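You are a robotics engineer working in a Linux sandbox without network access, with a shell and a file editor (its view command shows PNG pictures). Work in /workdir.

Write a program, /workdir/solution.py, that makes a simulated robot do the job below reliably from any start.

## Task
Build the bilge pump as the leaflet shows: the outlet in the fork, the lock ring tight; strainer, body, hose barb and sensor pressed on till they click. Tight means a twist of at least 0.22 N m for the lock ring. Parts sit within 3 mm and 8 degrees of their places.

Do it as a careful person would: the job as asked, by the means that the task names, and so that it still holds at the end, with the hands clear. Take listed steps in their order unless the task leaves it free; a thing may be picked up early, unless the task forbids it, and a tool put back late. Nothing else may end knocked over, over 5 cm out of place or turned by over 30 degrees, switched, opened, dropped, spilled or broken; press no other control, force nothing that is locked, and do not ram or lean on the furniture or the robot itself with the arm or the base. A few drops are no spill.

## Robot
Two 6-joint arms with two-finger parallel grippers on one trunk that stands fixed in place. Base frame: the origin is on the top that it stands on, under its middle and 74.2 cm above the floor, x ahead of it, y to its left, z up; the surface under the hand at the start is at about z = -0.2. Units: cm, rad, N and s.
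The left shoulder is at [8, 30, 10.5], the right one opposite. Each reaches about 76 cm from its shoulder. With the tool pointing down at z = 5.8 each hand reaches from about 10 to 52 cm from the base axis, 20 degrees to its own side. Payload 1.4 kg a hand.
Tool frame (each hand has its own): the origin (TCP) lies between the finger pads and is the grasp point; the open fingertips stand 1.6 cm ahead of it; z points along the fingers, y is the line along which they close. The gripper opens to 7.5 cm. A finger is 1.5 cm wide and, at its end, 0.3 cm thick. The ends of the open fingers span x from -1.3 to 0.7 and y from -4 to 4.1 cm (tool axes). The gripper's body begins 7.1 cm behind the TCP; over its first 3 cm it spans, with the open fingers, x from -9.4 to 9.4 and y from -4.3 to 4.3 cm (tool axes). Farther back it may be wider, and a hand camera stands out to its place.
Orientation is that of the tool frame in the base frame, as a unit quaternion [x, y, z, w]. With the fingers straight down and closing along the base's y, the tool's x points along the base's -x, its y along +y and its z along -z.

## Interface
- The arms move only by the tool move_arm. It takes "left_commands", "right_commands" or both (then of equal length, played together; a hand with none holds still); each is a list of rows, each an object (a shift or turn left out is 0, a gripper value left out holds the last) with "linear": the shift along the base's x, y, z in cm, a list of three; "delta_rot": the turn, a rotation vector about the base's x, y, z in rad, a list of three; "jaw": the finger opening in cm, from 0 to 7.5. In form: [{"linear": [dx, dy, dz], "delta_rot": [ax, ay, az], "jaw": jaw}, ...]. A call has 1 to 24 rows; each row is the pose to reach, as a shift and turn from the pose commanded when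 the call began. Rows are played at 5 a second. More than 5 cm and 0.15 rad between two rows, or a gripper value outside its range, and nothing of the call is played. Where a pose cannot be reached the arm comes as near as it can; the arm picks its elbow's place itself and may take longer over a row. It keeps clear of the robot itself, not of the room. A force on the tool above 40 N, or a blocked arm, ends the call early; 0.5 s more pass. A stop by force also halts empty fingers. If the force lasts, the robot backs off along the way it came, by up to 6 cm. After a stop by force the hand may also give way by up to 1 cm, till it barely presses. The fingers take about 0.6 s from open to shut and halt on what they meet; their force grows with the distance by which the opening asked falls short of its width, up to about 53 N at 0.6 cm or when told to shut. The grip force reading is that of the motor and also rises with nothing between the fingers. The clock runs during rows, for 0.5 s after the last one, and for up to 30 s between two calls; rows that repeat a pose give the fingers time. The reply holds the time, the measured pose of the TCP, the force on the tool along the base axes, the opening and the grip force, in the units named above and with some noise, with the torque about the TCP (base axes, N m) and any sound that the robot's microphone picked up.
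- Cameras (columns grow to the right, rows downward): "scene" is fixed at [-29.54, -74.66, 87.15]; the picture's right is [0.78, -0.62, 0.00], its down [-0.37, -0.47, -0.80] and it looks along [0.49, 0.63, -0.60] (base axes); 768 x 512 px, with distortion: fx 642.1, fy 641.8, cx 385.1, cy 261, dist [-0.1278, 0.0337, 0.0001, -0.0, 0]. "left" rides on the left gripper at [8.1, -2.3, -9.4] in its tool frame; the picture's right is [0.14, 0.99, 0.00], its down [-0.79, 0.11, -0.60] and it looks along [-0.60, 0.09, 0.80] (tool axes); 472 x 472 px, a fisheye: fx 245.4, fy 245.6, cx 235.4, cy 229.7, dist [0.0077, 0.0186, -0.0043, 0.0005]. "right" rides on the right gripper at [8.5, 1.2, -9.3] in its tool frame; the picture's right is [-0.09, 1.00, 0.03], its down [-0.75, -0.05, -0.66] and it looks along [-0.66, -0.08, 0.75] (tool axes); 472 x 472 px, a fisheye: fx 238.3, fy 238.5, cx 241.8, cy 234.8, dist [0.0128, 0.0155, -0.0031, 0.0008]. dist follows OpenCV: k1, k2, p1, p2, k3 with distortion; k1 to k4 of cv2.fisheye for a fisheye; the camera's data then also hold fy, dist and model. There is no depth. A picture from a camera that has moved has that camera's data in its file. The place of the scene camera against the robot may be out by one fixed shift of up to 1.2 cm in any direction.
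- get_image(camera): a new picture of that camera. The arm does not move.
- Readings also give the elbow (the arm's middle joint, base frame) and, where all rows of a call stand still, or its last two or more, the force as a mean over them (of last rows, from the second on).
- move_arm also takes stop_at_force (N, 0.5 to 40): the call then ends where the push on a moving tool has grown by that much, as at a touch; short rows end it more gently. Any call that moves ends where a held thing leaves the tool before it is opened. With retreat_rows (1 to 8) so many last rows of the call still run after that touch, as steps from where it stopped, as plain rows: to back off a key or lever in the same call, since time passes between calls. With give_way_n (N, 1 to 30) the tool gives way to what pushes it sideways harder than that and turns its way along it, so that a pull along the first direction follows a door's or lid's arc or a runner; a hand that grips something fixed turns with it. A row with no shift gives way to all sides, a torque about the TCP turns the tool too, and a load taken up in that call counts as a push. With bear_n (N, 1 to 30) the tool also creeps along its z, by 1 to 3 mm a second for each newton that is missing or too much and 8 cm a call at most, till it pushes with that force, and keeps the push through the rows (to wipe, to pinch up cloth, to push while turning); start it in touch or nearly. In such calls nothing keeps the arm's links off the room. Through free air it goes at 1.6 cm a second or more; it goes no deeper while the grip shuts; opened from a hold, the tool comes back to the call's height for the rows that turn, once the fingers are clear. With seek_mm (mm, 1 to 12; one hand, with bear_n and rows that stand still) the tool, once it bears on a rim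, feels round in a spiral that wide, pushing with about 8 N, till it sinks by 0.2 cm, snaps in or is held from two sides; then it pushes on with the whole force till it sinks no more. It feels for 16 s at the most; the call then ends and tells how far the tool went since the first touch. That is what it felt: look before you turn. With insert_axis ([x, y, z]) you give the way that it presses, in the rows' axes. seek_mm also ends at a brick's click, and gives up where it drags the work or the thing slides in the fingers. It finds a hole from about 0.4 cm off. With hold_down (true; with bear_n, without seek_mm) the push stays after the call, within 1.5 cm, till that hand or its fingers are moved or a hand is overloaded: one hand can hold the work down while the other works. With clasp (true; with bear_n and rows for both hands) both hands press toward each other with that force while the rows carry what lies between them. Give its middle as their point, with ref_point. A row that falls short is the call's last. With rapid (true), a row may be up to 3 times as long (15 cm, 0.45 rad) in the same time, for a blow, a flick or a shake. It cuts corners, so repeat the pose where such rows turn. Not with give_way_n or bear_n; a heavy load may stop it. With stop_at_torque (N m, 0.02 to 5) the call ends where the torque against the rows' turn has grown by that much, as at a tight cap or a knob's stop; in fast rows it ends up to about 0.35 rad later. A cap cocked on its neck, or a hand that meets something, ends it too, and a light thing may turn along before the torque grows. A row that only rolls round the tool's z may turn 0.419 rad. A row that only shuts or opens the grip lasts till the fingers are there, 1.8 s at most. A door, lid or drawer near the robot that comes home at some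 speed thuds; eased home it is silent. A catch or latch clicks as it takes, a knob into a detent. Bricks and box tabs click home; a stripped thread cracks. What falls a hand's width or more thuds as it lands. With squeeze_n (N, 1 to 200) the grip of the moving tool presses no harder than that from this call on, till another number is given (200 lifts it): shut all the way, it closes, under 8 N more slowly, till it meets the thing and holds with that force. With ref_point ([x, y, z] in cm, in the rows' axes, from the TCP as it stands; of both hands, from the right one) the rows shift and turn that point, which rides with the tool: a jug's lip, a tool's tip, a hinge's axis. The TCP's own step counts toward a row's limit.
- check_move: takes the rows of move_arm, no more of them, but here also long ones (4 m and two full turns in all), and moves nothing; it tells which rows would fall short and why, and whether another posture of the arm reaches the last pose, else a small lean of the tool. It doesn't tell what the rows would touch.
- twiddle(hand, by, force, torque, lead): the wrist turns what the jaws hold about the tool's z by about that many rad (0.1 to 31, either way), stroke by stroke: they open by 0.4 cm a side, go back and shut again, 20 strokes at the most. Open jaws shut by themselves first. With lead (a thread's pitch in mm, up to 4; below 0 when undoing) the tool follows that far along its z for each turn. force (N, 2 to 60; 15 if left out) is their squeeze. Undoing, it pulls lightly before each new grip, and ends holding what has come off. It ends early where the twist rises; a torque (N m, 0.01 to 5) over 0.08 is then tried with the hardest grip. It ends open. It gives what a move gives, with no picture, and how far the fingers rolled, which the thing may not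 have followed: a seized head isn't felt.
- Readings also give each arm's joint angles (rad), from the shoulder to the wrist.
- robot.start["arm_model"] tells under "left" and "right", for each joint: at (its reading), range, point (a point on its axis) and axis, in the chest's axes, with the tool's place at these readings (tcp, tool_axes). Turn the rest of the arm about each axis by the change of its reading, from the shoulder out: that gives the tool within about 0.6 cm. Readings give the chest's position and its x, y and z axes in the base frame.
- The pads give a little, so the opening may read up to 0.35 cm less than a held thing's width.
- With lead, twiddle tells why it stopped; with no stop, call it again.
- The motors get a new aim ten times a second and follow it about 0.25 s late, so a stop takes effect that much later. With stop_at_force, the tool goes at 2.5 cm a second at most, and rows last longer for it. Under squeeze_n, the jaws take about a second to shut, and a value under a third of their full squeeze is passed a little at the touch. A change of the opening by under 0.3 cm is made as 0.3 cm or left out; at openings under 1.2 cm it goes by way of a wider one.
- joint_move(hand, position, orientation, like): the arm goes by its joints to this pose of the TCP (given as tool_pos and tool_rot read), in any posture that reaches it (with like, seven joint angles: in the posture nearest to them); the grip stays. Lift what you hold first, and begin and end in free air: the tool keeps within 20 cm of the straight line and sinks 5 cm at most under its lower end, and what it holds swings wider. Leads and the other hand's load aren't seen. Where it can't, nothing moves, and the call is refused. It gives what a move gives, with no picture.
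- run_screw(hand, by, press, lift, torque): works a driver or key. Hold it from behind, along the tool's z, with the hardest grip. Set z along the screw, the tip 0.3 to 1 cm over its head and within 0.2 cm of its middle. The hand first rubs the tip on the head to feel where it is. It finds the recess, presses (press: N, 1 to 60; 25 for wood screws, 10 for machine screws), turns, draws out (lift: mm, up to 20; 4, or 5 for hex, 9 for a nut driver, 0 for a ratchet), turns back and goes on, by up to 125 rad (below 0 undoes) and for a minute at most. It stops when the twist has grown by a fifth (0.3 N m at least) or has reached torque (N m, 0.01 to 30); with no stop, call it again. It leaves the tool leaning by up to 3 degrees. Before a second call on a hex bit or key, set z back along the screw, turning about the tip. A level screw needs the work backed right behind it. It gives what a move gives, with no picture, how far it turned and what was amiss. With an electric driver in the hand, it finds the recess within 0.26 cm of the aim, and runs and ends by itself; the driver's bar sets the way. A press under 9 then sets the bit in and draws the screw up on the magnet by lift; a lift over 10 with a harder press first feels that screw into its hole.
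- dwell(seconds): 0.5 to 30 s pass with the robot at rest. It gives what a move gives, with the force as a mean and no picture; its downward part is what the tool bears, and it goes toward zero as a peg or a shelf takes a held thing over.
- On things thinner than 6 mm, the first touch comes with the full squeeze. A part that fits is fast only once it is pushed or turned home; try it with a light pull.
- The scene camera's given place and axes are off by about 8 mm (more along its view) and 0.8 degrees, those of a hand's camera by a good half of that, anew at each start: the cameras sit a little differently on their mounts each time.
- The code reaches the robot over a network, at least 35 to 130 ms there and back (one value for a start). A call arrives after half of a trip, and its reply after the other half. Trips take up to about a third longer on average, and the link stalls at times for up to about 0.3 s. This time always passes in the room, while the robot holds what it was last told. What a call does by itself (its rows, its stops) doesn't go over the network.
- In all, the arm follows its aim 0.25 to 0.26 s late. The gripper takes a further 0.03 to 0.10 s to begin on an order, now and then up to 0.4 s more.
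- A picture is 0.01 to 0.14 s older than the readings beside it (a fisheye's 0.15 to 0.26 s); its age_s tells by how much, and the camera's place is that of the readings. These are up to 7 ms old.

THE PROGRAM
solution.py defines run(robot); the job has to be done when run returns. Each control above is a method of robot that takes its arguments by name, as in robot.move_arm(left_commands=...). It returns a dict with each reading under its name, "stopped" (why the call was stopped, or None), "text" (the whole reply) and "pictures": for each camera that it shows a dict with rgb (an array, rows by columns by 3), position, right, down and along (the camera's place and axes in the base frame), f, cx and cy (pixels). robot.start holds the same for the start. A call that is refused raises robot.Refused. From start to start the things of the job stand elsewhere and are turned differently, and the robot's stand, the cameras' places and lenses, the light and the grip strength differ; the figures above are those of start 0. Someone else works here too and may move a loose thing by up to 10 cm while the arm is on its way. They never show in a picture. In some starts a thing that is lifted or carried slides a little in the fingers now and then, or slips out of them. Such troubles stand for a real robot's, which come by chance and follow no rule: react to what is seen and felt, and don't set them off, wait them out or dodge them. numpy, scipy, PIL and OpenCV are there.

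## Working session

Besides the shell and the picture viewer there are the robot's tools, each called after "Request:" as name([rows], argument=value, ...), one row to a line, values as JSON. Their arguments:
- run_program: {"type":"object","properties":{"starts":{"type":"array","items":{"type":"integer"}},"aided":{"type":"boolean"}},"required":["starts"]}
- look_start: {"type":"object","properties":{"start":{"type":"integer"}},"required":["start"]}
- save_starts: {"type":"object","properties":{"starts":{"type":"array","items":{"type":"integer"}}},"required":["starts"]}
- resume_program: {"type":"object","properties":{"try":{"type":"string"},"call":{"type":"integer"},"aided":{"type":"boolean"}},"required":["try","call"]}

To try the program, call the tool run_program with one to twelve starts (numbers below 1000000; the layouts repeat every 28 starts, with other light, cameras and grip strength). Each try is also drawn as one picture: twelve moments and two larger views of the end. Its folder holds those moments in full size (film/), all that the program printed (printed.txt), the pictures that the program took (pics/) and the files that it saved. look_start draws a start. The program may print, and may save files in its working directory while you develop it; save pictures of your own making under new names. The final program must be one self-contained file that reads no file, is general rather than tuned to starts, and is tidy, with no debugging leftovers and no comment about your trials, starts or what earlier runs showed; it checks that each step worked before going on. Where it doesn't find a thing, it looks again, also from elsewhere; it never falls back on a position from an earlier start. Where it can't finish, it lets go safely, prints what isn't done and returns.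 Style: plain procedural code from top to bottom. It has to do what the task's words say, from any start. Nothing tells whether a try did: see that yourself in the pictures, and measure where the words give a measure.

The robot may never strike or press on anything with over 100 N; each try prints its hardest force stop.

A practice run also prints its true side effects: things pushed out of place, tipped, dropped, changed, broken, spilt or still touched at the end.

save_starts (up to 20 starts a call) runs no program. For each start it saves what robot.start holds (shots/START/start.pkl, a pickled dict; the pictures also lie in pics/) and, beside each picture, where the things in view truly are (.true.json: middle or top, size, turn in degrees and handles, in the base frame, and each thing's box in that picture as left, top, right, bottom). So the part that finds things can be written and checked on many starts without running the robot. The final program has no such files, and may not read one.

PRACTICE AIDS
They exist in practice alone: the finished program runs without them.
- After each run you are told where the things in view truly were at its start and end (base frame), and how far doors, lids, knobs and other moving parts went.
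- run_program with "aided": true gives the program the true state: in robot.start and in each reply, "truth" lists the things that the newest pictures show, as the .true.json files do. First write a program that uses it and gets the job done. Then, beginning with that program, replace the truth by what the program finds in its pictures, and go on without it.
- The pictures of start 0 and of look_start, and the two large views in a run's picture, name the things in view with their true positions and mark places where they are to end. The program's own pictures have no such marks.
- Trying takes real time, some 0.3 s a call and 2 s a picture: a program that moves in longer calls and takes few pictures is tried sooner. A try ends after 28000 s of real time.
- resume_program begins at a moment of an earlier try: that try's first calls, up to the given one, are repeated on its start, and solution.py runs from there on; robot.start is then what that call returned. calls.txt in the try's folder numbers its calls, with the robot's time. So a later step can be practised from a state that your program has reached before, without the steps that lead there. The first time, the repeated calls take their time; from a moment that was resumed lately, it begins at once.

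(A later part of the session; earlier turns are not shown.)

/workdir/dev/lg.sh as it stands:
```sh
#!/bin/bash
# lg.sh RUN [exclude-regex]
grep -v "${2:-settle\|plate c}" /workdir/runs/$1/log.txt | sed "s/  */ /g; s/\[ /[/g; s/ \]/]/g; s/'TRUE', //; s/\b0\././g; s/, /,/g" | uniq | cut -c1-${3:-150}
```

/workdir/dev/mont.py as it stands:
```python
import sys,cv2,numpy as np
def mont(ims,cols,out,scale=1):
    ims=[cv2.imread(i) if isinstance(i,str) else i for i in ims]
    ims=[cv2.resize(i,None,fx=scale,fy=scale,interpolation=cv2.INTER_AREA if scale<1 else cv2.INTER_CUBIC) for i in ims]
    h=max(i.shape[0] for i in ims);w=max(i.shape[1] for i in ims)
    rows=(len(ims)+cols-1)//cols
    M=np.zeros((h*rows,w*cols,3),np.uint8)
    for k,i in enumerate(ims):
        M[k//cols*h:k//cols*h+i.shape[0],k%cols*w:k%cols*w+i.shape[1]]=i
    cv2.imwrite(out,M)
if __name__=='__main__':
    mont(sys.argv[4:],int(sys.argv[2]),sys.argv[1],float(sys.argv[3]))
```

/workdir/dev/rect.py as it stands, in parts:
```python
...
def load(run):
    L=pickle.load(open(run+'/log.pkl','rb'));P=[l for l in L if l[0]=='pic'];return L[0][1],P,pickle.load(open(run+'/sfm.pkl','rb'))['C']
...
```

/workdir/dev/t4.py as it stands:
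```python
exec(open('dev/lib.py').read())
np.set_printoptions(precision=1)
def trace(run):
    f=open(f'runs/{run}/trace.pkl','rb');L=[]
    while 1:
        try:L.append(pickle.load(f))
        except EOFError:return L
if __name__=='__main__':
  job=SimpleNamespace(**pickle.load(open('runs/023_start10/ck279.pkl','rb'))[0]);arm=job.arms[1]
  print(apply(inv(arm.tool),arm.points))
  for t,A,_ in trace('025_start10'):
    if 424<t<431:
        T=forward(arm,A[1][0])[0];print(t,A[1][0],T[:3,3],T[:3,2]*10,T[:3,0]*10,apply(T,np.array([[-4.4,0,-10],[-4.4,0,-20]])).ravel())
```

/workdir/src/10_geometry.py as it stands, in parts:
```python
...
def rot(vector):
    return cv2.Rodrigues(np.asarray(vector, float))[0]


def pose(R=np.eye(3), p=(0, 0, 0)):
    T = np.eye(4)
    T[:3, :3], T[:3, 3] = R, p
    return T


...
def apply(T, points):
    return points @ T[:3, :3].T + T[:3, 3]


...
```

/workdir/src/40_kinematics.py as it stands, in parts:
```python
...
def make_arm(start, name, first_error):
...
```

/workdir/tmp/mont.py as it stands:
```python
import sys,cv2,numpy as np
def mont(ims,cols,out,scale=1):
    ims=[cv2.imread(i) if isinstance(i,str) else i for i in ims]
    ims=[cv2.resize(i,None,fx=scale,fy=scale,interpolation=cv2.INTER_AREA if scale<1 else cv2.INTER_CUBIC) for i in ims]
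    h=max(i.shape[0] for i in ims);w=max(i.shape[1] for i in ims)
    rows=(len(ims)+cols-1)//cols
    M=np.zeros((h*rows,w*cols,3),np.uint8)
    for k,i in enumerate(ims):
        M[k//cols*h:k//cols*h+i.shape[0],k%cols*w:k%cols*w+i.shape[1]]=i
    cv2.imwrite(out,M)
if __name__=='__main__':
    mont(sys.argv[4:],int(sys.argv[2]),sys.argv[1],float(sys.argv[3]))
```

```bash
cd /workdir && cat dev/lib.py | head -20; OMP_NUM_THREADS=1 python3 -c "
exec(open('dev/lib.py').read())
import pickle
s=pickle.load(open('shots/12/start.pkl','rb'))
for n in ('left','right'):
    a=make_arm(s,n,5);print(a.axes.round(2),a.limits.T)
"; grep -h "turn 0.262" runs/02[5-8]_*/log.txt | cut -c1-60
```

```text
import sys,pickle,glob,os;sys.path.insert(0,'/workdir/dev')
for f in sorted(glob.glob('/workdir/src/*.py')):exec(compile(open(f).read(),f,'exec'))
from mont import mont
np.set_printoptions(suppress=True,linewidth=200,precision=3);cv2.setNumThreads(1)
TN={'impeller':'impeller','seal ring':'seal ring','motor cartridge':'cartridge','strainer base':'strainer','pump body':'body','lock ring':'lock ring','hose barb':'hose barb','water level sensor':'sensor','non-return insert':'insert'}
SC=pickle.load(open('/workdir/dev/scales.pkl','rb'))
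def truepose(t,s):
    a=np.radians(t['yaw']);c=np.array(t['centre'],float)
    T=upright(np.r_[c[:2],t['foot_top_z'][0]],a)
    if t['name']=='pump body':T=T@shift(-2.1*s)
    if t['name']=='hose barb':T=upright(c,a)@pose(rot([0,np.radians(t['tilt']),0]))@shift(z=-2.2*s)
    return T
def canvas(view,z=2):return cv2.resize(view.lens['rgb'][...,::-1],None,fx=z,fy=z,interpolation=cv2.INTER_CUBIC)
def draw(im,view,shape,T,col=(255,0,255),z=2,blockers=None):
    e=edgelets(view,placed(shape,T),view.hand if blockers is None else blockers,[],3*PIXEL*np.linalg.norm(T[:3,3]))
    for x,y in (project(view.lens,e.points)+.5)*z-.5:cv2.circle(im,(int(x*8),int(y*8)),7,col,-1,cv2.LINE_AA,3)
DBG=[]
def debug(*a):DBG.append(a)
[[ 0.    0.   -1.  ]
 [ 0.01  1.    0.  ]
 [ 0.01  1.    0.  ]
 [ 0.01  1.    0.  ]
 [ 1.   -0.01 -0.01]
 [ 0.01  0.01  1.  ]] [[-2.583 -1.536  0.035 -1.536  0.035 -2.059]
 [ 3.019  2.059  3.054  1.536  3.107  2.059]]
[[ 0.    0.    1.  ]
 [-0.01  1.    0.  ]
 [-0.01  1.    0.  ]
 [-0.01  1.    0.  ]
 [-1.   -0.01  0.02]
 [-0.02  0.01 -1.  ]] [[-2.583 -1.536  0.035 -1.536  0.035 -2.059]
 [ 3.019  2.059  3.054  1.536  3.107  2.059]]
377    turn 0.262 0.103 0.13 [0.129 0.028 0.186] ('TRUE', [3
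289    turn 0.262 0.053 0.09 [0.112 0.019 0.064] ('TRUE', [3
305    turn 0.262 0.065 0.09 [-0.043  0.041 -0.091] ('TRUE',
279    turn 0.262 0.145 0.13 [0.129 0.07  0.198] ('TRUE', [3
365    turn 0.262 0.09 0.13 [0.192 0.039 0.009] ('TRUE', [24
583    turn 0.262 -0.212 0.09 [ 0.108 -0.037  0.051] ('TRUE'
766    turn 0.262 -0.262 0.03 [ 0.223 -0.396 -0.162] ('TRUE'
943    turn 0.262 -0.031 0.11 [-0.085 -0.09   0.054] ('TRUE'
295    turn 0.262 0.05 0.09 [ 0.061  0.042 -0.139] ('TRUE', 
380    turn 0.262 0.027 0.1 [-0.12   0.042 -0.008] ('TRUE', 
312    turn 0.262 0.136 0.1 [ 0.001  0.011 -0.004] ('TRUE', 
278    turn 0.262 0.056 0.07 [-0.109  0.041  0.112] ('TRUE',
349    turn 0.262 0.08 0.1 [-0.057  0.008 -0.023] ('TRUE', [
289    turn 0.262 0.093 0.07 [-0.062  0.072  0.179] ('TRUE',
317    turn 0.262 0.092 0.12 [-0.088  0.06   0.023] ('TRUE',
```

```bash
cd /workdir && for r in 028_start14 028_start23; do dev/lg.sh $r 'settle\|find \|plate c' 150 | awk '/===== insert/{f=1} /===== hose/{f=0} f' | head -48; done
```

```text
417 ===== insert right .957 [53.304 -11.227 -.288] None
421 #43 part insert c0.91 e0.85 n68 [-.506 .164 -.002] -.057 .0
423 #44 part insert c0.89 e0.84 n75 [.046 .097 .029] -.028 .001
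436 gripped insert .94 1.099 7.4 ([52.7,-11.9,.8],[-.4,1.9],-41.0,0)
440 #45 held insert c0.94 e0.64 n75 [-.22 -.104 .192 .002 .001 -.001] .94 
440 offset [.273 .037 1.687] ([35.6,8.2,7.5],[6.3,8.6],19.0,1)
442 #47 held insert c0.93 e0.62 n76 [-.206 -.104 .181 .001 .001 -.001] .94 
442 offset [.142 .018 .986] ([35.6,8.4,6.8],[5.6,7.9],18.0,1)
445 gap [-.004 -.031 .815] -3.1 ([35.6,8.5,6.6],[5.5,7.8],18.0,1)
446 gap [.129 -.14 .82] 3.6 ([35.6,8.5,6.6],[5.5,7.8],18.0,1)
447 gap [-.125 -.121 .583] -2.1 ([35.4,8.4,7.2],[6.1,8.4],18.0,1)
448 #49 held insert c0.94 e0.62 n74 [-.176 -.091 .17 .001 . -.] .96 
448 offset [-.035 -.034 1.514] ([35.5,8.5,7.3],[6.1,8.4],18.0,1)
451 gap [.045 .024 .851] 2.4 ([35.6,8.5,6.6],[5.5,7.8],18.0,0)
452 gap [.161 -.078 .816] 4.2 ([35.6,8.5,6.6],[5.5,7.8],18.0,1)
453 gap [-.04 -.054 .797] -1.9 ([35.5,8.5,7.5],[6.3,8.6],18.0,1)
454 #51 held insert c0.94 e0.64 n74 [-.156 -.082 .146 . -. .] .96 
454 offset [-.208 -.086 1.244] ([35.5,8.6,7.0],[5.8,8.1],19.0,0)
456 gap [-.064 .028 .75] -1.9 ([35.4,8.5,6.6],[5.5,7.7],19.0,0)
457 gap [-.021 -.001 .721] 4.4 ([35.4,8.5,6.6],[5.5,7.7],19.0,0)
458 gap [-.174 -.046 .57] -3.4 ([35.3,8.4,7.2],[6.0,8.3],19.0,0)
459 #53 held insert c0.92 e0.63 n74 [-.201 -.093 .189 -. -. .001] .96 
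459 offset [-.236 .021 1.546] ([35.6,8.7,7.3],[6.1,8.5],19.0,1)
465 gap [-.051 .034 .881] 3.7 ([35.6,8.6,6.6],[5.4,7.8],19.0,1)
466 gap [-.072 .039 .823] 3.7 ([35.6,8.6,6.6],[5.4,7.8],19.0,2)
467 gap [-.103 -.118 .571] -1.8 ([35.5,8.4,7.1],[6.0,8.3],19.0,1)
468 #55 held insert c0.96 e0.64 n74 [-.151 -.084 .162 .001 -.001 -.] .96 
468 offset [.077 -.034 1.211] ([35.6,8.4,7.0],[5.8,8.2],19.0,1)
470 gap [.013 .012 .827] -.1 ([35.6,8.5,6.6],[5.5,7.8],19.0,1)
471 gap [.08 .108 .77] 3.4 ([35.7,8.5,6.6],[5.4,7.8],19.0,2)
472 gap [-.112 -.129 .506] -2.5 ([35.6,8.4,7.1],[5.9,8.2],19.0,1)
473 #57 held insert c0.94 e0.63 n74 [-.172 -.095 .185 . -. .] .96 
473 offset [.012 .072 1.299] ([35.6,8.5,7.0],[5.8,8.2],19.0,2)
479 gap [.035 -.006 .768] 2.8 ([35.6,8.5,6.6],[5.4,7.8],19.0,1)
480 gap [.02 .024 .781] 5.9 ([35.6,8.5,6.6],[5.4,7.8],19.0,2)
480 gap [-.007 .007 .832] -2.6 ([35.6,8.5,7.4],[6.2,8.6],19.0,2)
481 #59 held insert c0.92 e0.62 n74 [-.147 -.092 .167 .001 -.003 .001] .96 
481 offset [-.038 .056 1.586] ([35.6,8.5,7.4],[6.2,8.6],19.0,2)
488 gap [.069 .058 .81] -.1 ([35.6,8.6,6.6],[5.4,7.8],19.0,1)
489 gap [.074 .066 .785] 3.4 ([35.6,8.6,6.6],[5.4,7.8],18.0,2)
490 gap [.004 -.047 .834] -3.7 ([35.6,8.6,7.4],[6.3,8.6],18.0,2)
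490 SETBACK insert it does not go in
494 #61 held insert c0.86 e0.72 n74 [-.128 -.072 .151 .002 -.005 .001] .96 
495 gap [-.072 -.003 .636] 2.2 ([22.0,-5.8,1.2],[.0,2.3],-11.0,1)
496 gap [-.049 -.045 .252] 2.1 ([22.0,-5.9,.8],[-.4,1.9],-11.0,1)
497 gap [-.061 .014 .211] 2.7 ([22.0,-5.8,.7],[-.4,1.9],-11.0,0)
498 gap [-.039 .004 .201] 4.4 ([22.0,-5.9,.7],[-.4,1.9],-11.0,0)
502 CHECKPOINT 441 insert cpu 31
391 ===== insert right .887 [48.593 -10.163 -.368] None
394 #43 part insert c0.91 e0.85 n66 [-.068 .129 .215] -.101 .001
397 #44 part insert c0.90 e0.84 n73 [-.057 .093 -.041] -.142 .001
407 gripped insert .9 1.078 7.2 ([49.5,-9.5,.7],[-.5,1.8],-140.0,0)
412 #45 held insert c0.93 e0.64 n58 [-.114 -.003 .152 . .001 .001] .9 
412 offset [.488 .01 1.751] ([31.7,-1.7,7.3],[6.2,8.4],-62.0,1)
413 #47 held insert c0.90 e0.60 n59 [-.169 -.021 .13 -.001 .005 -.] .9 
413 offset [.33 -.071 .855] ([31.6,-1.5,6.4],[5.3,7.6],-62.0,1)
421 gap [.051 .024 .808] .8 ([31.6,-1.1,6.4],[5.3,7.6],-61.0,1)
422 gap [.131 -.032 .807] 2.0 ([31.6,-1.1,6.4],[5.3,7.6],-62.0,1)
422 gap [-.187 -.24 .566] -3.1 ([31.4,-1.4,6.9],[5.8,8.0],-62.0,1)
423 #49 held insert c0.94 e0.63 n58 [-.103 .014 .143 -. .001 .001] .9 
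423 offset [-.101 -.054 1.485] ([31.6,-1.2,7.0],[5.9,8.2],-62.0,1)
428 gap [.085 .024 .838] 1.8 ([31.7,-1.2,6.4],[5.3,7.5],-61.0,0)
429 gap [.055 .007 .825] 4.8 ([31.6,-1.2,6.4],[5.3,7.6],-61.0,1)
430 gap [-.115 -.161 .527] -2.6 ([31.5,-1.3,6.8],[5.7,8.0],-61.0,0)
431 #51 held insert c0.95 e0.64 n58 [-.113 .015 .146 .001 .002 .] .9 
431 offset [-.052 .13 1.264] ([31.7,-1.1,6.8],[5.7,8.0],-61.0,1)
434 gap [.009 .057 .852] 2.1 ([31.6,-1.2,6.4],[5.3,7.5],-61.0,0)
435 gap [.015 .065 .874] 3.5 ([31.6,-1.2,6.4],[5.3,7.6],-61.0,1)
436 gap [-.132 -.096 .557] -.9 ([31.5,-1.4,6.9],[5.7,8.0],-61.0,0)
437 #53 held insert c0.93 e0.68 n58 [-.111 .013 .145 -.001 .002 .001] .9 
437 offset [-.083 -.004 1.369] ([31.6,-1.2,6.9],[5.8,8.0],-61.0,1)
440 gap [-.049 -.003 .855] 1.2 ([31.7,-1.2,6.4],[5.3,7.5],-61.0,0)
441 gap [-.043 -.003 .84] 6.9 ([31.7,-1.2,6.4],[5.3,7.5],-61.0,0)
442 gap [-.196 -.225 .396] -2.4 ([31.4,-1.4,6.7],[5.6,7.8],-61.0,1)
443 #55 held insert c0.92 e0.63 n58 [-.068 .022 .108 -.001 .004 .001] .9 
443 offset [-.203 .185 .928] ([31.8,-1.1,6.5],[5.4,7.7],-61.0,1)
446 gap [.022 -.005 .766] 2.6 ([31.5,-1.3,6.4],[5.3,7.6],-61.0,1)
447 gap [-.003 .05 .751] 6.5 ([31.5,-1.3,6.4],[5.3,7.6],-61.0,1)
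448 gap [-.118 -.171 .509] -3.2 ([31.4,-1.5,6.8],[5.7,7.9],-61.0,1)
449 #57 held insert c0.91 e0.64 n58 [-.063 .021 .107 -. .003 .001] .9 
449 offset [.081 -.161 1.219] ([31.5,-1.4,6.8],[5.7,7.9],-61.0,1)
453 gap [-.045 -.053 .778] 2.0 ([31.7,-1.3,6.4],[5.3,7.5],-62.0,1)
454 gap [-.044 .002 .827] 3.9 ([31.7,-1.3,6.4],[5.3,7.6],-61.0,1)
454 gap [-.197 -.227 .474] -2.3 ([31.5,-1.6,6.8],[5.7,7.9],-61.0,1)
455 #59 held insert c0.93 e0.67 n58 [-.059 .024 .111 -. .002 .001] .9 
455 offset [.122 -.05 1.206] ([31.6,-1.4,6.8],[5.7,8.0],-61.0,1)
463 gap [-.076 -.112 .719] 3.4 ([31.6,-1.4,6.4],[5.2,7.6],-61.0,2)
464 gap [-.061 -.106 .694] 8.4 ([31.6,-1.4,6.4],[5.2,7.6],-61.0,3)
464 gap [-.184 -.295 .439] .6 ([31.4,-1.6,6.7],[5.5,7.8],-61.0,2)
464 SETBACK insert it does not go in
468 #61 held insert c0.70 e0.68 n57 [-.012 .021 .097 .002 -.006 .] .9 
469 gap [-.014 -.087 .697] 1.3 ([22.5,.3,1.2],[.1,2.4],-80.0,2)
470 gap [-.025 -.094 .416] 3.2 ([22.4,.3,1.0],[-.2,2.2],-80.0,2)
471 gap [-.055 -.1 .097] 3.0 ([22.4,.3,.7],[-.5,1.8],-80.0,2)
472 gap [-.076 -.028 .053] 4.2 ([22.4,.4,.7],[-.5,1.8],-80.0,0)
476 CHECKPOINT 410 insert cpu 31
```

```bash
cd /workdir && for r in runs/02[68]_*; do r=$(basename $r); echo "== $r"; dev/lg.sh $r 'settle\|find \|plate c\|gap\|offset' 130 | awk '/===== insert/{f=1} /===== hose/{f=0} f' | grep '=====\|gripped\|held\|seated' | awk '/held/{c++; if(c>2)next} !/held/{c=0} {print}' | head -12; done
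```

```text
== 026_start12
== 026_start13
490 ===== insert left .754 [18.025 8.108 -.297] None
506 gripped insert 1.03 1.161 5.7 ([18.8,7.9,1.0],[-.3,2.3],22.0,5)
510 #47 held insert c0.84 e0.75 n64 [-.077 .061 .193 .003 .002 .001] 1.03 
512 #49 held insert c0.82 e0.72 n64 [-.074 .062 .191 .003 .002 .001] 1.03 
522 #51 seated insert c0.86 e0.84 n72 [.036 -.023 -.018 -.001 .002 .] ([34.2,-1.1,6.4],[5.2,7.6],88.0,0)
== 026_start14
396 ===== insert right 3.663 [53.323 -11.175 -.203] None
422 gripped insert .84 1.097 38.0 ([52.7,-11.9,.8],[-.4,1.9],-41.0,0)
426 #47 held insert c0.86 e0.72 n53 [-.052 -.036 .076 -.002 .004 .] .84 
428 #49 held insert c0.82 e0.73 n53 [-.038 -.028 .065 -.001 .003 -.] .84 
439 #51 seated insert c0.90 e0.82 n61 [.005 -.01 -.128 -.002 -.001 .] ([35.5,8.3,5.9],[4.7,7.0],-26.0,0)
== 026_start15
== 026_start16
414 ===== insert left .931 [47.496 1.404 -.734] None
428 gripped insert .9 1.137 34.2 ([48.8,1.5,.4],[-.8,1.5],-53.0,0)
432 #51 held insert c0.00 e0.00 n0 [. . . -. -. .] .9 
432 SETBACK insert it is not held as it should be
446 ===== insert left .421 [20. -4.6 -.628] None
460 gripped insert .99 1.137 7.0 ([21.0,-4.5,.4],[-.8,1.6],-83.0,1)
464 #55 held insert c0.88 e0.72 n34 [-.028 .008 .056 -. -. -.] .99 
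465 #57 held insert c0.86 e0.60 n34 [-.058 .022 .062 -. -. .001] .99 
474 #59 seated insert c0.91 e0.72 n55 [-.013 -.009 -.075 .001 -.012 -.] ([34.0,7.8,5.7],[4.5,6.9],-97.0,0)
== 026_start17
== 026_start19
364 ===== insert right 2.087 [42.358 -26.103 -.118] None
391 gripped insert 1.89 1.09 6.3 ([42.3,-26.1,1.0],[-.2,2.1],-34.0,0)
397 ===== insert right 2.13 [41.984 -25.774 -.014] None
414 gripped insert .98 1.09 6.8 ([42.3,-26.0,1.0],[-.2,2.1],-34.0,0)
421 #48 held insert c0.74 e0.78 n45 [-.106 .002 -.161 -. -. -.001] .98 
422 #50 held insert c0.73 e0.81 n45 [-.1 .004 -.169 -. -. -.001] .98 
440 #54 seated insert c0.76 e0.81 n58 [.067 -.053 -.082 -.004 -.001 .] ([35.9,-.7,6.1],[4.9,7.2],114.0,0)
== 026_start21
468 ===== insert left .72 [.889 -15.429 -.253] None
489 gripped insert 1.86 1.082 6.0 ([.5,-15.3,1.1],[-.1,2.2],-162.0,0)
499 ===== insert left 1.009 [.997 -15.303 .052] None
514 gripped insert .96 1.082 5.8 ([.5,-15.5,1.1],[.0,2.2],-162.0,0)
520 #51 held insert c0.93 e0.77 n41 [.114 -.011 .103 . -.001 .001] .96 
522 #53 held insert c0.91 e0.75 n41 [.092 -.005 .053 -. -. .] .96 
531 #55 seated insert c0.89 e0.84 n60 [-.015 -.053 -.075 -.002 -.004 -.] ([25.1,1.3,6.1],[5.0,7.2],-35.0,0)
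== 028_start12
995 ===== insert right .734 [32.941 -16.917 -.668] None
1000 ===== insert right .73 [31.678 -15.262 -.526] None
1004 ===== insert right .707 [29.448 -12.249 -.495] None
1021 gripped insert .94 1.089 7.2 ([29.5,-12.9,.3],[-.8,1.5],-110.0,0)
1025 #102 held insert c0.84 e0.71 n47 [-.04 .012 .086 .001 . -.] .94 
1026 #104 held insert c0.85 e0.74 n50 [-.063 .014 .095 . .002 -.] .94 
1052 #110 seated insert c0.00 e0.00 n0 [-.328 .064 -2.943 .112 -.064 -.031] ([26.7,-.5,3.1],[1.9,4.2],-60.0,0)
1058 ===== insert right 9.97 [26.357 .442 1.722] None
== 028_start14
417 ===== insert right .957 [53.304 -11.227 -.288] None
436 gripped insert .94 1.099 7.4 ([52.7,-11.9,.8],[-.4,1.9],-41.0,0)
440 #45 held insert c0.94 e0.64 n75 [-.22 -.104 .192 .002 .001 -.001] .94 
442 #47 held insert c0.93 e0.62 n76 [-.206 -.104 .181 .001 .001 -.001] .94 
506 ===== insert left .66 [22. -5.8 -.196] None
523 gripped insert .96 1.098 6.1 ([22.0,-5.8,.8],[-.4,1.9],-11.0,1)
527 #64 held insert c0.92 e0.77 n45 [.016 .124 .144 . .001 -.] .96 
528 #66 held insert c0.96 e0.81 n44 [.024 .132 .144 .001 . -.] .96 
541 #68 seated insert c0.96 e0.79 n54 [.003 -.021 -.041 -.001 -.007 .] ([35.6,8.3,5.9],[4.7,7.0],4.0,0)
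== 028_start16
489 ===== insert right .965 [47.602 1.349 -.813] None
506 gripped insert .99 1.141 7.3 ([48.8,1.4,.4],[-.8,1.6],-54.0,0)
510 #60 held insert c0.87 e0.65 n68 [-.106 -.048 .061 -.002 .002 .001] .99 
512 #62 held insert c0.86 e0.62 n70 [-.13 -.07 .073 -.004 .006 .001] .99 
534 #66 seated insert c0.88 e0.81 n52 [-.056 .022 -.039 . -.008 .] ([34.0,7.9,5.9],[4.7,7.1],6.0,0)
== 028_start18
402 ===== insert right .67 [20.927 -7.96 -.607] None
415 gripped insert .97 1.078 6.2 ([20.6,-8.0,.4],[-.8,1.5],-86.0,1)
419 #47 held insert c0.80 e0.74 n46 [.028 .04 .01 .002 -.002 .] .97 
420 #49 held insert c0.84 e0.72 n47 [.007 .018 .033 .002 -.001 .] .97 
435 #53 seated insert c0.91 e0.74 n56 [.029 .01 -.115 .003 -. -.] ([29.0,-3.9,5.4],[4.3,6.5],-125.0,0)
== 028_start20
395 ===== insert left .558 [25.769 -.02 -.282] None
410 gripped insert 1.05 1.143 5.3 ([25.6,.5,1.1],[-.1,2.4],134.0,1)
413 #47 held insert c0.85 e0.74 n48 [-.033 .027 .144 . . -.001] 1.05 
415 #49 held insert c0.84 e0.72 n49 [-.037 .033 .14 .001 .001 -.] 1.05 
423 #51 seated insert c0.79 e0.76 n55 [-.003 -.029 .021 -.005 -.007 -.] ([34.6,22.9,6.4],[5.3,7.6],112.0,0)
== 028_start22
438 ===== insert left .646 [42.186 .064 -.617] None
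456 gripped insert 1.04 1.139 4.9 ([42.0,.6,.4],[-.8,1.7],124.0,2)
460 #54 held insert c0.86 e0.75 n57 [-.05 -.053 .06 -.003 -. .001] 1.04 
462 #56 held insert c0.88 e0.72 n57 [-.059 -.047 .069 -.003 -. .001] 1.04 
471 #58 seated insert c0.95 e0.85 n50 [.06 -.052 -.068 -.002 -.001 .] ([32.7,.9,5.7],[4.5,6.9],70.0,0)
== 028_start23
391 ===== insert right .887 [48.593 -10.163 -.368] None
407 gripped insert .9 1.078 7.2 ([49.5,-9.5,.7],[-.5,1.8],-140.0,0)
412 #45 held insert c0.93 e0.64 n58 [-.114 -.003 .152 . .001 .001] .9 
413 #47 held insert c0.90 e0.60 n59 [-.169 -.021 .13 -.001 .005 -.] .9 
480 ===== insert left .665 [21.6 .2 -.061] None
499 gripped insert .81 1.079 40.1 ([22.3,.3,.7],[-.5,1.8],-80.0,0)
502 #64 held insert c0.85 e0.76 n51 [-.026 -.006 -.045 -.003 .002 -.] .81 
504 #66 held insert c0.83 e0.75 n52 [-.026 .007 -.035 -.003 .002 -.] .81 
513 #68 seated insert c0.89 e0.76 n67 [.012 -.042 -.036 .001 -.004 .] ([31.6,-1.5,5.7],[4.6,6.8],-76.0,0)
== 028_start24
427 ===== insert right .687 [19.403 -19.802 -.076] None
443 gripped insert 1.01 1.132 6.1 ([19.2,-19.9,1.0],[-.3,2.2],92.0,1)
447 #49 held insert c0.73 e0.76 n59 [-.017 .01 .043 .001 .002 -.001] 1.01 
448 #51 held insert c0.76 e0.75 n59 [-.019 .008 .044 .001 .003 -.001] 1.01 
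458 #53 seated insert c0.84 e0.76 n60 [.01 -.023 -.076 -.005 -.001 .] ([30.4,-4.1,6.2],[5.0,7.4],111.0,0)
```

```bash
cd /workdir && cat dev/crop.py; cat src/50_vision.py
```

```text
import cv2,numpy as np,sys
sys.path.insert(0,'/workdir/dev')
from mont import mont
ims=[]
for a in sys.argv[1:]:
    if '_' in a:run=a;continue
    full=a.endswith('f');im=cv2.imread(f'/workdir/runs/{run}/f{int(a.strip("f")):03d}.jpg')
    im=cv2.resize(im[100:900,72:872] if full else im[380:740,270:630],(450,450),interpolation=cv2.INTER_AREA if full else cv2.INTER_CUBIC)
    cv2.putText(im,run[9:]+' #'+a,(5,20),0,.6,(0,255,255),2);ims.append(im)
mont(ims,min(len(ims),3 if len(ims) in(5,6,9) else 4),'/workdir/tmp/m.png')
# ---------------------------------------------------------------- fitting shapes to pictures
# Poses here are given in the camera's frame, and their covariances in the shape's own frame.

PIXEL, FIELD = 1 / 240, 1.07  # rad: one pixel, and the fisheye's usable half angle
PLAIN = (WHITE, GREY, STEEL)


def project(lens, X):
    r = np.hypot(X[..., 0], X[..., 1]) + 1e-9
    angle = np.arctan2(r, X[..., 2])
    k, a = [float(c) for c in lens["dist"]], angle * angle
    d = angle * (1 + a * (k[0] + a * (k[1] + a * (k[2] + a * k[3])))) / r
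    return np.stack([lens["cx"] + lens["f"] * d * X[..., 0], lens["cy"] + lens["fy"] * d * X[..., 1]], -1)


def sample(view, image, X, mode=cv2.INTER_LINEAR):
    """The image's values towards the points X (rows by columns by 3)."""
    return cv2.remap(image, project(view.lens, X.astype(np.float32)).astype(np.float32), None, mode)


def ramp(x, zero, one):
    return np.clip((x - zero) / (one - zero), 0, 1)


def paint_maps(rgb, wood):
    """How much each pixel looks like each paint, from 0 to 255; NONE stands for the bare table."""
    hue, saturation, value = cv2.split(cv2.cvtColor(rgb + 6, cv2.COLOR_RGB2HSV))
    tint = (rgb + 6) / (rgb + 6).mean(2, keepdims=True) - 1
    woody = tint @ wood / (wood @ wood)
    table = ramp(np.linalg.norm(tint - wood, axis=2) / (0.05 + 0.3 * np.linalg.norm(wood)), 1.3, 0.7)
    value = value / np.median(value[table >= min(0.9, table.max())])
    wood_saturation = 1 - (1 + wood.min()) / (1 + wood.max())
    vivid = ramp(saturation, max(wood_saturation + 0.05, 0.4), max(wood_saturation + 0.17, 0.6))
    plain = ramp(woody, 0.75, 0.35) * ramp(saturation, 0.45, 0.3)

    def hued(middle, width):
        return ramp(np.abs((hue - middle + 180) % 360 - 180), width + 8, width)

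    maps = {NONE: table * ramp(value, 0.3, 0.5),
            BLACK: ramp(value, 0.65, 0.4) * ramp(saturation, 0.65, 0.5),
            WHITE: plain * ramp(value, 0.45, 0.8),
            GREY: plain * ramp(value, 0.15, 0.35) * ramp(value, 1.5, 1.1),
            STEEL: plain * ramp(value, 0.3, 0.5),
            BLUE: hued(222, 25) * ramp(saturation, 0.25, 0.45),
            RED: hued(0, 17) * ramp(saturation, 0.4, 0.6),
            GREEN: hued(140, 35) * ramp(saturation, 0.25, 0.45),
            YELLOW: hued(51, 15) * vivid * ramp(value, 0.4, 0.7),
            ORANGE: hued(25, 15) * vivid * ramp(value, 0.4, 0.7)}
    return {paint: (255 * m).astype(np.uint8) for paint, m in maps.items()}


def make_view(arm, picture):
    rgb = picture["rgb"].astype(np.float32) * arm.gains.astype(np.float32)
    return SimpleNamespace(
        arm=arm, lens=picture, q=inverse(arm, camera_reading(picture) @ inv(arm.given_mount)),
        play=picture["play"], paints=paint_maps(cv2.GaussianBlur(rgb, None, 0.7), arm.wood),
        lab=cv2.cvtColor(rgb / 280, cv2.COLOR_RGB2Lab) * np.float32([1, 1.3, 1.3]),
        hand=placed(finger_shapes(arm.side, arm.jaw) + palm_shapes(arm.side), inv(arm.mount)))


def in_sight(view, blockers, X, margin):
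    """Which of the points X lie in the picture, over margin pixels away from anything in front."""
    rays, distance = unit(X), np.linalg.norm(X, axis=1)
    around = unit(rays + margin * PIXEL * np.array([[[1, 1, 0]], [[1, -1, 0]], [[-1, 1, 0]], [[-1, -1, 0]]]))
    depth = cast(blockers, np.zeros(3), around.reshape(-1, 3))[0].reshape(4, -1).min(0)
    pixels = project(view.lens, X)
    framed = ((pixels > 4) & (pixels < np.array(view.lab.shape[1::-1]) - 5)).all(1)
    return (depth > distance) & framed & (rays[:, 2] > np.cos(FIELD))


def edgelets(view, shape, blockers, backdrop, step):
    """The visible edge points of a shape: where they are, their normals and the paints on both sides."""
    eye = np.zeros(3)
    points, tangents = (np.vstack(a) for a in zip(*[outline(solid, eye, step) for solid in shape]))
    rays, distance = unit(points), np.linalg.norm(points, axis=1)
    normals = unit(np.cross(rays, tangents))
    depth, paint = (a.reshape(3, -1) for a in
                    cast(shape + backdrop, eye, np.vstack([rays - 2e-4 * normals, rays + 2e-4 * normals, rays])))
    keep = np.flatnonzero((np.abs(depth[:2].min(0) - distance) < 0.3) & (depth[2] > distance - 0.02))
    whole = len(keep)
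    keep = keep[in_sight(view, blockers, points[keep], 2.5)]
    return SimpleNamespace(points=points[keep], rays=rays[keep], normals=normals[keep], distance=distance[keep],
                           paints=paint[:2, keep], seen=len(keep) / max(whole, 1))


def paint_scores(view, shape, T, twists, blockers, backdrop, width):
    """How well the picture's colours match the shape at each of the twisted poses, from -1 to 1."""
    solids = placed(shape, T)
    edges = edgelets(view, solids, blockers, backdrop, 6 * PIXEL * np.linalg.norm(T[:3, 3]))
    border = np.flatnonzero(edges.paints[0] != edges.paints[1])
    border = border[::1 + len(border) // 90]
    scores, total = np.zeros(len(twists)), 1e-9
    if len(border) < 6:
        return scores
    offsets = np.array([-width, -(width + 1) / 2, -1.2, 1.2, (width + 1) / 2, width])[:, None, None] * PIXEL
    X = (unit(edges.rays[border] + offsets * edges.normals[border]) * edges.distance[border, None]).reshape(-1, 3)
    X = X[in_sight(view, blockers, X, 1.5)]
    own, labels = cast(solids, np.zeros(3), unit(X))[1], cast(solids + backdrop, np.zeros(3), unit(X))[1]
    turns = T[:3, :3] @ Rotation.from_rotvec(twists[:, 3:]).as_matrix()
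    moved = apply(inv(T), X) @ turns.transpose(0, 2, 1) + apply(T, twists[:, :3])[:, None]
    pixels = project(view.lens, moved.astype(np.float32)).astype(np.float32)
    for paint in set(own) - {NONE}:
        inside, outside = (own == paint) & (labels == paint), ~np.isin(labels, PLAIN if paint in PLAIN else paint)
        if min(inside.sum(), outside.sum()) > 3:
            values = cv2.remap(view.paints[paint], pixels, None, cv2.INTER_LINEAR) / np.float32(255)
            scores += inside.sum() * (values[:, inside].mean(1) - values[:, outside].mean(1))
            total += inside.sum()
    return scores / total


def search(view, shape, guesses, cov, blockers, backdrop):
    """The pose near one of the guesses at which the colours match best."""
    random = np.random.default_rng(0)
    trials = [(0, T, cov) for T in guesses]
    for width, kept in ((9, 3), (6, 2), (4, 1), (3, 1)):
        for i, (_, T, C) in enumerate(trials):
            twists = random.multivariate_normal(np.zeros(6), C, 300, method="eigh", check_valid="ignore")
            twists[0] = 0
            scores = paint_scores(view, shape, T, twists, blockers, backdrop, width)
            best = twists[np.argsort(-scores, kind="stable")[:15]]
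            trials[i] = scores.max(), T @ twist(best[0]), np.cov(best.T) + 0.1 * C
        trials = sorted(trials, key=lambda trial: -trial[0])[:kept]
    return trials[0][1]


def edge_offsets(view, edges, reach):
    """For each edgelet the offset in pixels to the likeliest edge of the picture, and a weight."""
    steps = np.arange(-np.ceil(2 * reach) - 2, np.ceil(2 * reach) + 2.1, 0.5)
    X = edges.rays[:, None] + edges.normals[:, None] * steps[:, None] * PIXEL
    along = np.cross(edges.normals, edges.rays)[:, None] * 1.5 * PIXEL
    lab = sum(sample(view, view.lab, X + k * along, cv2.INTER_CUBIC) for k in (-1, 0, 1)) / 3
    slope = np.linalg.norm(lab[:, 4:] + lab[:, 3:-1] - lab[:, 1:-3] - lab[:, :-4], axis=2) / 3
    left, middle, right, steps = slope[:, :-2], slope[:, 1:-1], slope[:, 2:], steps[3:-3]
    merit = (middle >= left) * (middle > right) * middle ** 2.5 / (middle ** 2 + 16) * np.exp(-0.5 * (steps / reach) ** 2)
    best = np.arange(len(merit)), merit.argmax(1)
    a, b, c = left[best], middle[best], right[best]
    offsets = steps[best[1]] + 0.5 * np.clip(0.5 * (a - c) / (a - 2 * b + c - 1e-9), -1, 1)
    return offsets, (merit[best] > 0) * b ** 2 / (b ** 2 + 9) * np.exp(-0.5 * (offsets / reach) ** 2)


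def fit(view, shape, guesses, cov, blockers, backdrop=(), coarse=True):
    """Finds a shape near one of the guessed poses: by its colours first, then by its edges."""
    backdrop = list(backdrop)
    T = search(view, shape, guesses, cov, blockers, backdrop) if coarse else guesses[0]
    prior = min(guesses, key=lambda guess: np.linalg.norm(untwist(inv(T) @ guess)[3:]))
    stiffness = np.linalg.inv(cov + 1e-9 * np.eye(6))
    for reach in (2.5, 1.7, 1.2, 1.0, 1.0):
        edges = edgelets(view, placed(shape, T), blockers, backdrop, 3 * PIXEL * np.linalg.norm(T[:3, 3]))
        if len(edges.points) < 10:
            return SimpleNamespace(pose=T, cov=cov, seen=0, colour=0, edges=0, score=0, count=0)
        offsets, weights = edge_offsets(view, edges, reach)
        border = np.where(edges.paints[0] != edges.paints[1], 1, 0.4)
        normals = edges.normals @ T[:3, :3]
        J = np.c_[normals, np.cross(apply(inv(T), edges.points), normals)] / (PIXEL * edges.distance[:, None])
        information = J.T @ (J * (weights * border)[:, None])
        pull = J.T @ (weights * border * offsets) + stiffness @ untwist(inv(T) @ prior)
        T = T @ twist(np.linalg.solve(information + stiffness, pull))
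    colour = paint_scores(view, shape, T, np.zeros((1, 6)), blockers, backdrop, 4)[0]
    support = np.average(weights, weights=border)
    return SimpleNamespace(pose=T, cov=np.linalg.inv(information + 0.1 * np.eye(6)), seen=edges.seen, colour=colour,
                           edges=support, score=max(colour, 0) * support, count=len(weights))


def calibrate_camera(arm, pictures):
    """White balance from the gripper's housing, the table's tint, and the camera's place from the fingers."""
    def colours(picture, X):
        return sample(SimpleNamespace(lens=picture), picture["rgb"].astype(np.float32), X).reshape(-1, 3)

    picture = dict(pictures[0], rgb=np.mean([p["rgb"] for p in pictures], 0))
    housing = np.array([[(-1.8, y, z) for y in np.linspace(-1, 1, 15)] for z in np.linspace(-12, -8.5, 25)])
    grey = colours(picture, apply(inv(arm.mount), housing)).mean(0) / [1.04, 1, 0.95]
    arm.gains = grey.mean() / grey
    below = np.array([[(x, y, -1) for x in np.linspace(-0.7, 0.7, 30)] for y in np.linspace(-0.7, 0.7, 30)])
    ground = np.vstack([colours(p, below @ camera_reading(p)[:3, :3]) for p in pictures]) * arm.gains + 6
    ground = ground[ground.max(1) > 50]
    arm.wood = np.median(ground / ground.mean(1, keepdims=True) - 1, 0).astype(np.float32)
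    view, T = make_view(arm, picture), inv(arm.given_mount)
    fingers = finger_shapes(arm.side, arm.jaw)
    cuff = [block(BLACK, (-9, 0.7), (4.8 * arm.side, 7 * arm.side), (-7, -4.3))]
    edges = edgelets(view, placed(fingers, T), placed(palm_shapes(arm.side), T), [], 0.35)
    border = edges.paints[0] != edges.paints[1]
    outward = (edges.normals * np.where(edges.paints[1] == NONE, 0.12, -0.12)[:, None])[border]
    shifts = np.array(list(itertools.product(np.arange(-1.44, 1.45, 0.12), repeat=3)))
    brightness = np.log(cv2.GaussianBlur(view.lab[..., 0], None, 1) + 8)
    outer, inner = (sample(view, brightness, edges.points[border] + k * outward + shifts[:, None]) for k in (1, -1))
    T = shift(*shifts[np.clip(outer - inner, -0.2, 0.5).sum(1).argmax()]) @ T
    for _ in range(2):
        found = fit(view, fingers, [T], spread(0.3, 0.3, 0.3, 0.004, 0.004, 0.004),
                    placed(palm_shapes(arm.side) + cuff, T), coarse=False)
        T = found.pose
    arm.mount = inv(T)
    return found
```

```bash
cd /workdir && python3 dev/crop.py 028_start14 44 45 64 028_start23 47 028_start16 62 028_start18 49
```

```text
(no output)
```

View /workdir/tmp/m.png

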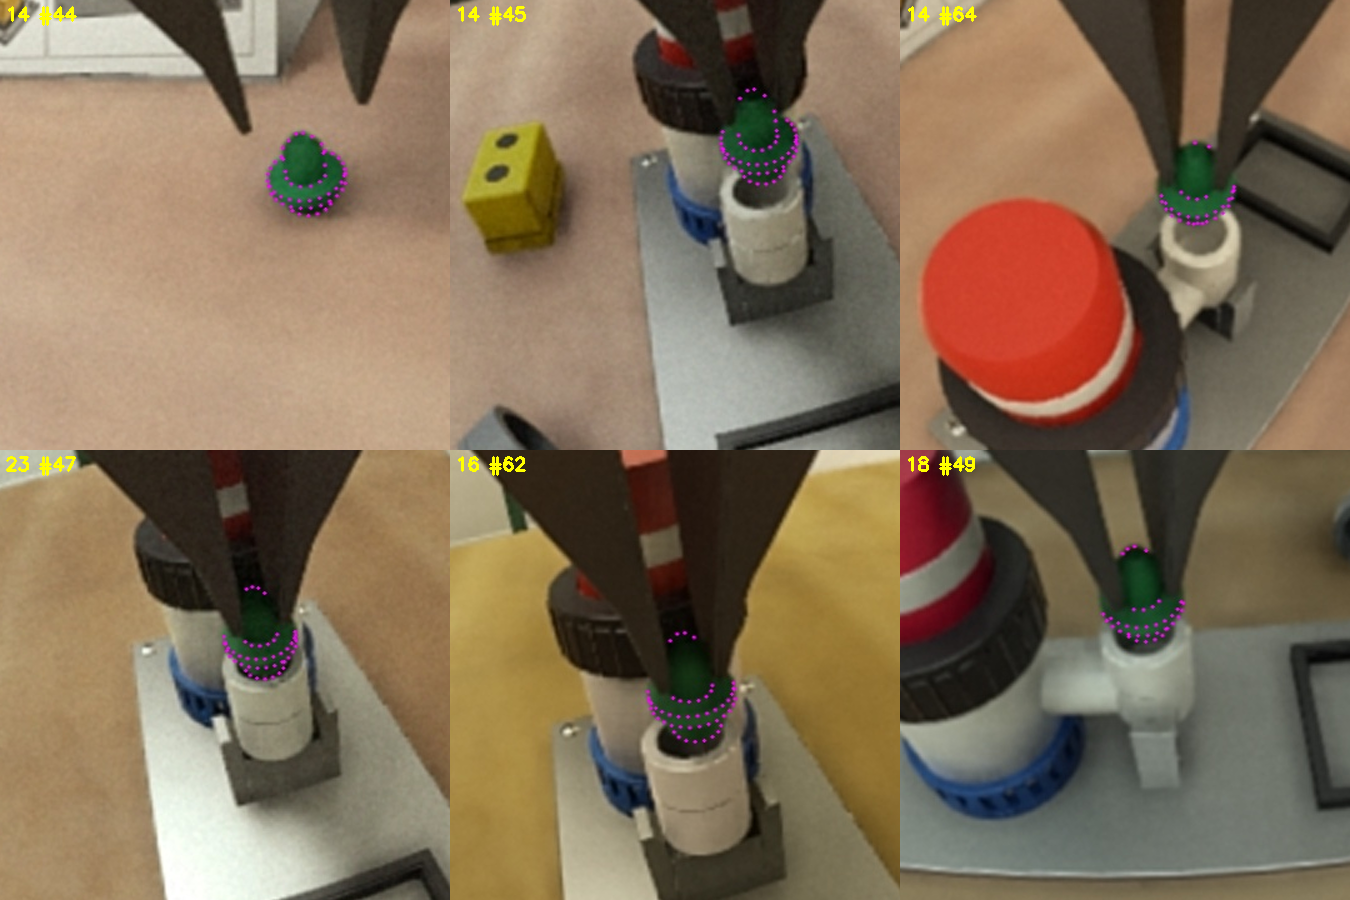

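```bash
cd /workdir && dev/lg.sh 028_start23 'find \|plate c' 190 | awk '/===== hose/{f=1} f' | head -70; cat dev/t9.py
```

```text
522 ===== hose barb right 5.083 [20.192 -15.59 1.412] (array([19.186,10.684]),.42000000000000004)
525 #69 part hose barb c0.80 e0.74 n141 [-.103 -.07 .409] .086 1.773
527 >> [('the right forearm leant on something,up to 11 N','')]
527 #70 part hose barb c0.82 e0.70 n151 [-.08 .093 -.008] .074 1.776
529 >> [('the right forearm leant on something,up to 11 N','')]
530 >> [('the right forearm leant on something,up to 17 N','')]
530 >> [('the right forearm leant on something,up to 16 N','')]
530 SETBACK hose barb the hand is blocked
540 CHECKPOINT 466 hose barb cpu 38
545 ===== hose barb left 3.881 [20.008 -15.567 1.813] (array([19.9 ,11.919]),.3000000000000001)
550 #71 part hose barb c0.54 e0.67 n138 [.135 -.152 -.19] -.115 1.787
553 #72 part hose barb c0.51 e0.59 n134 [-.004 -.132 .009] -.039 1.756
557 settle [-.11 .259 -.145]
557 settle [-.023 .168 -.09]
558 settle [-.024 .11 -.095]
559 gripped hose barb 1.62 1.753 58.2 ([22.2,-13.8,.9],[-1.1,2.8],51.0,103)
568 #73 held hose barb c0.58 e0.59 n76 [.331 -.095 -.094 -.003 -.031 -.002] 1.62 
570 gap [-.075 .114 .526] .9 ([20.3,11.8,2.8],[.3,5.3],63.0,22)
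570 gap [-.05 .028 .31] 1.3 ([20.3,11.7,2.6],[.1,5.1],63.0,21)
571 gap [-.128 .071 .042] .6 ([20.2,11.7,2.3],[-.2,4.8],63.0,21)
572 gap [-.005 .014 -.191] 1.0 ([20.3,11.7,2.1],[-.4,4.6],63.0,21)
573 gap [.051 .017 -.307] 2.6 ([20.4,11.7,2.0],[-.5,4.5],63.0,22)
573 gap [-.018 -.018 -.337] 3.1 ([20.3,11.6,2.0],[-.5,4.5],63.0,21)
578 CHECKPOINT 494 hose barb cpu 41
578 ===== hose barb left .619 [19.9 11.919 -.016] None
583 #74 part hose barb c0.82 e0.77 n120 [.714 .83 -.114] -.044 .004
586 #75 part hose barb c0.84 e0.77 n135 [.026 -.011 -.048] -.091 .0
589 settle [.015 .175 -.109]
590 settle [.034 .021 -.07]
591 gripped hose barb 1.65 1.753 57.9 ([21.1,12.8,1.6],[-.5,3.6],62.0,0)
595 #76 held hose barb c0.70 e0.73 n117 [-.004 -.031 .006 . -.002 .001] 1.65 
595 offset [-.123 .104 3.727] ([31.7,-1.4,10.1],[8.1,12.2],66.0,0)
596 #78 held hose barb c0.72 e0.72 n117 [-.003 -.02 -.009 -.001 -.001 .001] 1.65 
596 offset [-.092 .108 2.723] ([31.7,-1.3,9.0],[7.0,11.1],66.0,1)
596 settle [.147 .111 -.055]
598 settle [.055 .07 -.219]
599 settle [-.007 .053 -.148]
600 settle [.01 -.01 .292]
600 settle [.034 .034 -.116]
601 settle [.02 -.006 .009]
602 gap [.034 .05 2.285] -3.1 ([31.6,-1.5,8.8],[6.7,10.9],66.0,1)
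603 gap [-.066 .037 1.621] 1.6 ([31.6,-1.5,8.0],[5.9,10.1],66.0,0)
604 gap [-.03 .095 1.013] 1.5 ([31.6,-1.4,7.5],[5.4,9.5],66.0,1)
605 gap [-.059 .056 .876] 3.5 ([31.6,-1.4,7.3],[5.3,9.4],66.0,0)
605 stir 1.3
607 gap [-.05 .107 .406] -.7 ([31.6,-1.5,6.9],[4.8,9.0],66.0,0)
608 gap [-.011 .011 .106] 3.9 ([31.6,-1.5,6.6],[4.5,8.6],66.0,0)
609 gap [.018 .063 -.028] 8.2 ([31.6,-1.5,6.5],[4.5,8.6],66.0,0)
610 gap [.022 .092 -.136] 13.0 ([31.6,-1.5,6.5],[4.5,8.6],66.0,0)
611 >> [('heard','snap')]
611 gap [.052 .115 -.266] 17.5 ([31.6,-1.5,6.4],[4.4,8.5],66.0,0)
612 gap [-.011 -.045 .049] -1.1 ([31.6,-1.5,6.4],[4.4,8.5],66.0,0)
615 #80 seated hose barb c0.79 e0.51 n135 [-.308 -.367 .363 -.021 .021 .] ([31.6,-1.5,6.4],[4.4,8.5],66.0,0)
615 SETBACK hose barb it does not sit as it should
621 CHECKPOINT 535 hose barb cpu 44
625 ===== hose barb right .946 [30.472 -1.436 5.116] None
629 #81 part hose barb c0.00 e0.00 n0 [.052 -.04 -5.201] -.0 .0
629 #82 part hose barb c0.87 e0.70 n123 [.273 -.377 -.087] 5.05 .043
632 #83 part hose barb c0.00 e0.18 n22 [-.124 -.135 -5.123] -.013 .0
632 #84 part hose barb c0.74 e0.76 n139 [.093 -.033 -.233] 4.868 .006
636 settle [.048 .164 -.039]
636 settle [.076 .187 -.043]
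637 settle [.107 -.038 -.066]
638 settle [.056 -.044 -.066]
639 gripped hose barb 1.65 1.754 57.5 ([31.6,-1.5,6.4],[4.4,8.5],66.0,0)
640 >> [('heard','pop')]
642 #85 held hose barb c0.67 e0.76 n114 [-.16 .025 -.001 -.004 .001 -.003] 1.65 
642 offset [.01 -.093 3.25] ([31.6,-1.5,9.7],[7.6,11.8],64.0,1)
643 #87 held hose barb c0.68 e0.72 n114 [-.168 .04 -.008 -.002 .001 -.001] 1.65 
643 offset [-.045 -.137 2.637] ([31.6,-1.5,9.0],[7.0,11.1],64.0,1)
__name__='x';exec(open('dev/t4.py').read())
np.set_printoptions(precision=1)
def jobat(run,t):
    return SimpleNamespace(**max((d for d in (pickle.load(open(f,'rb'))[0] for f in glob.glob(f'runs/{run}/ck*.pkl')) if d['reply']['time_s']<t),key=lambda d:d['reply']['time_s']))
run,a,t0,t1=sys.argv[1],int(sys.argv[2]),float(sys.argv[3]),float(sys.argv[4])
job=jobat(run,t0);arm=job.arms[a];H=height_maps(job,None);print('plate',job.estimate[:3])
for t,A,_ in trace(run):
    q,aim,f,tq=A[a]
    if t0<t<t1:
        T=true_tool(arm,job.estimate,q,0);P=hand_points(arm,4)[16:];W=apply(T,P);c=W[:,2]-H[1][cells(W)];i=c.argmin()
        print(round(t,1),T[:3,3],f,tq,'low',P[i],c[i].round(1),'wrist',apply(T,np.array([-4.4,0,-17])),((aim-q)*1000).round().astype(int))
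print(q,(T[:3,:3].T*10).ravel())
```

```bash
cd /workdir && cat > dev/t10.py <<'E'
__name__='x';exec(open('dev/t4.py').read())
np.set_printoptions(precision=2)
def jobat(run,t):
    return SimpleNamespace(**max((d for d in (pickle.load(open(f,'rb'))[0] for f in glob.glob(f'runs/{run}/ck*.pkl')) if d['reply']['time_s']<t),key=lambda d:d['reply']['time_s']))
def links(arm,q):
    T,pts=np.eye(4),[]
    for axis,point,angle in zip(arm.axes,arm.points,q-arm.at):
        pts.append(apply(T,point));R=rot(axis*angle);T=T@pose(R,point-R@point)
    return np.array(pts)
run,a,t0,t1=sys.argv[1],int(sys.argv[2]),float(sys.argv[3]),float(sys.argv[4])
job=jobat(run,t0);arm=job.arms[a];print('plate',job.estimate[:4])
print(apply(inv(arm.tool),arm.points))
for t,A,_ in trace(run):
    q,aim,f,tq=A[a]
    if t0<t<t1:
        print(round(t,1),q,links(arm,q)[2:].round(1).tolist(),links(job.arms[1-a],A[1-a][0])[3].round(1))
E
OMP_NUM_THREADS=1 python3 dev/t10.py 028_start23 1 524 531; grep -h "leant" runs/*/log.txt | wc -l; grep -l leant runs/*/log.txt; sed -n 450,462p runs/028_start23/calls.txt | cut -c1-80
```

```text
plate [30.47  3.44 -0.02 -1.5 ]
[[ 33.84  -0.73   6.09]
 [ 31.91  -0.66   1.97]
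 [ 20.73  -0.26 -21.94]
 [ -4.4    0.08 -24.04]
 [ -8.35   0.05 -16.63]
 [ -4.4   -0.   -13.11]]
525.1 [ 0.88  0.46  1.72  1.43  1.62 -0.09] [[14.8, -19.3, 34.1], [29.8, -1.3, 24.8], [29.9, -1.2, 16.4], [26.7, -5.2, 15.1]] [26.8 35.3 41.5]
526.6 [ 0.89  0.46  1.74  1.41  1.63 -0.1 ] [[14.7, -19.3, 34.1], [29.4, -1.3, 24.4], [29.5, -1.2, 16.0], [26.4, -5.3, 14.7]] [26.8 35.3 41.5]
527.3 [ 0.89  0.47  1.76  1.39  1.63 -0.09] [[14.8, -19.2, 34.1], [29.3, -1.3, 23.9], [29.4, -1.2, 15.5], [26.3, -5.3, 14.1]] [26.8 35.3 41.5]
528.7 [ 0.89  0.47  1.76  1.39  1.63 -0.09] [[14.7, -19.2, 34.1], [29.3, -1.3, 23.9], [29.3, -1.2, 15.5], [26.3, -5.3, 14.1]] [26.8 35.3 41.5]
529.7 [ 0.89  0.46  1.77  1.36  1.63 -0.09] [[14.7, -19.3, 34.1], [29.1, -1.4, 23.7], [29.3, -1.2, 15.3], [26.3, -5.3, 13.8]] [26.8 35.3 41.5]
530.5 [ 0.88  0.46  1.77  1.36  1.63 -0.09] [[14.6, -19.4, 34.2], [29.2, -1.6, 23.9], [29.4, -1.4, 15.5], [26.4, -5.4, 14.1]] [26.8 35.3 41.5]
4
runs/028_start23/log.txt
450 525.1 s move_arm
451 525.4 s get_image
452 526.6 s move_arm
453 527.3 s move_arm
454 527.6 s get_image
455 528.7 s move_arm
456 529.7 s move_arm
457 530.5 s move_arm
458 531.2 s move_arm
459 532.4 s move_arm
460 533.4 s move_arm
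461 534.6 s move_arm
462 535.4 s move_arm
```

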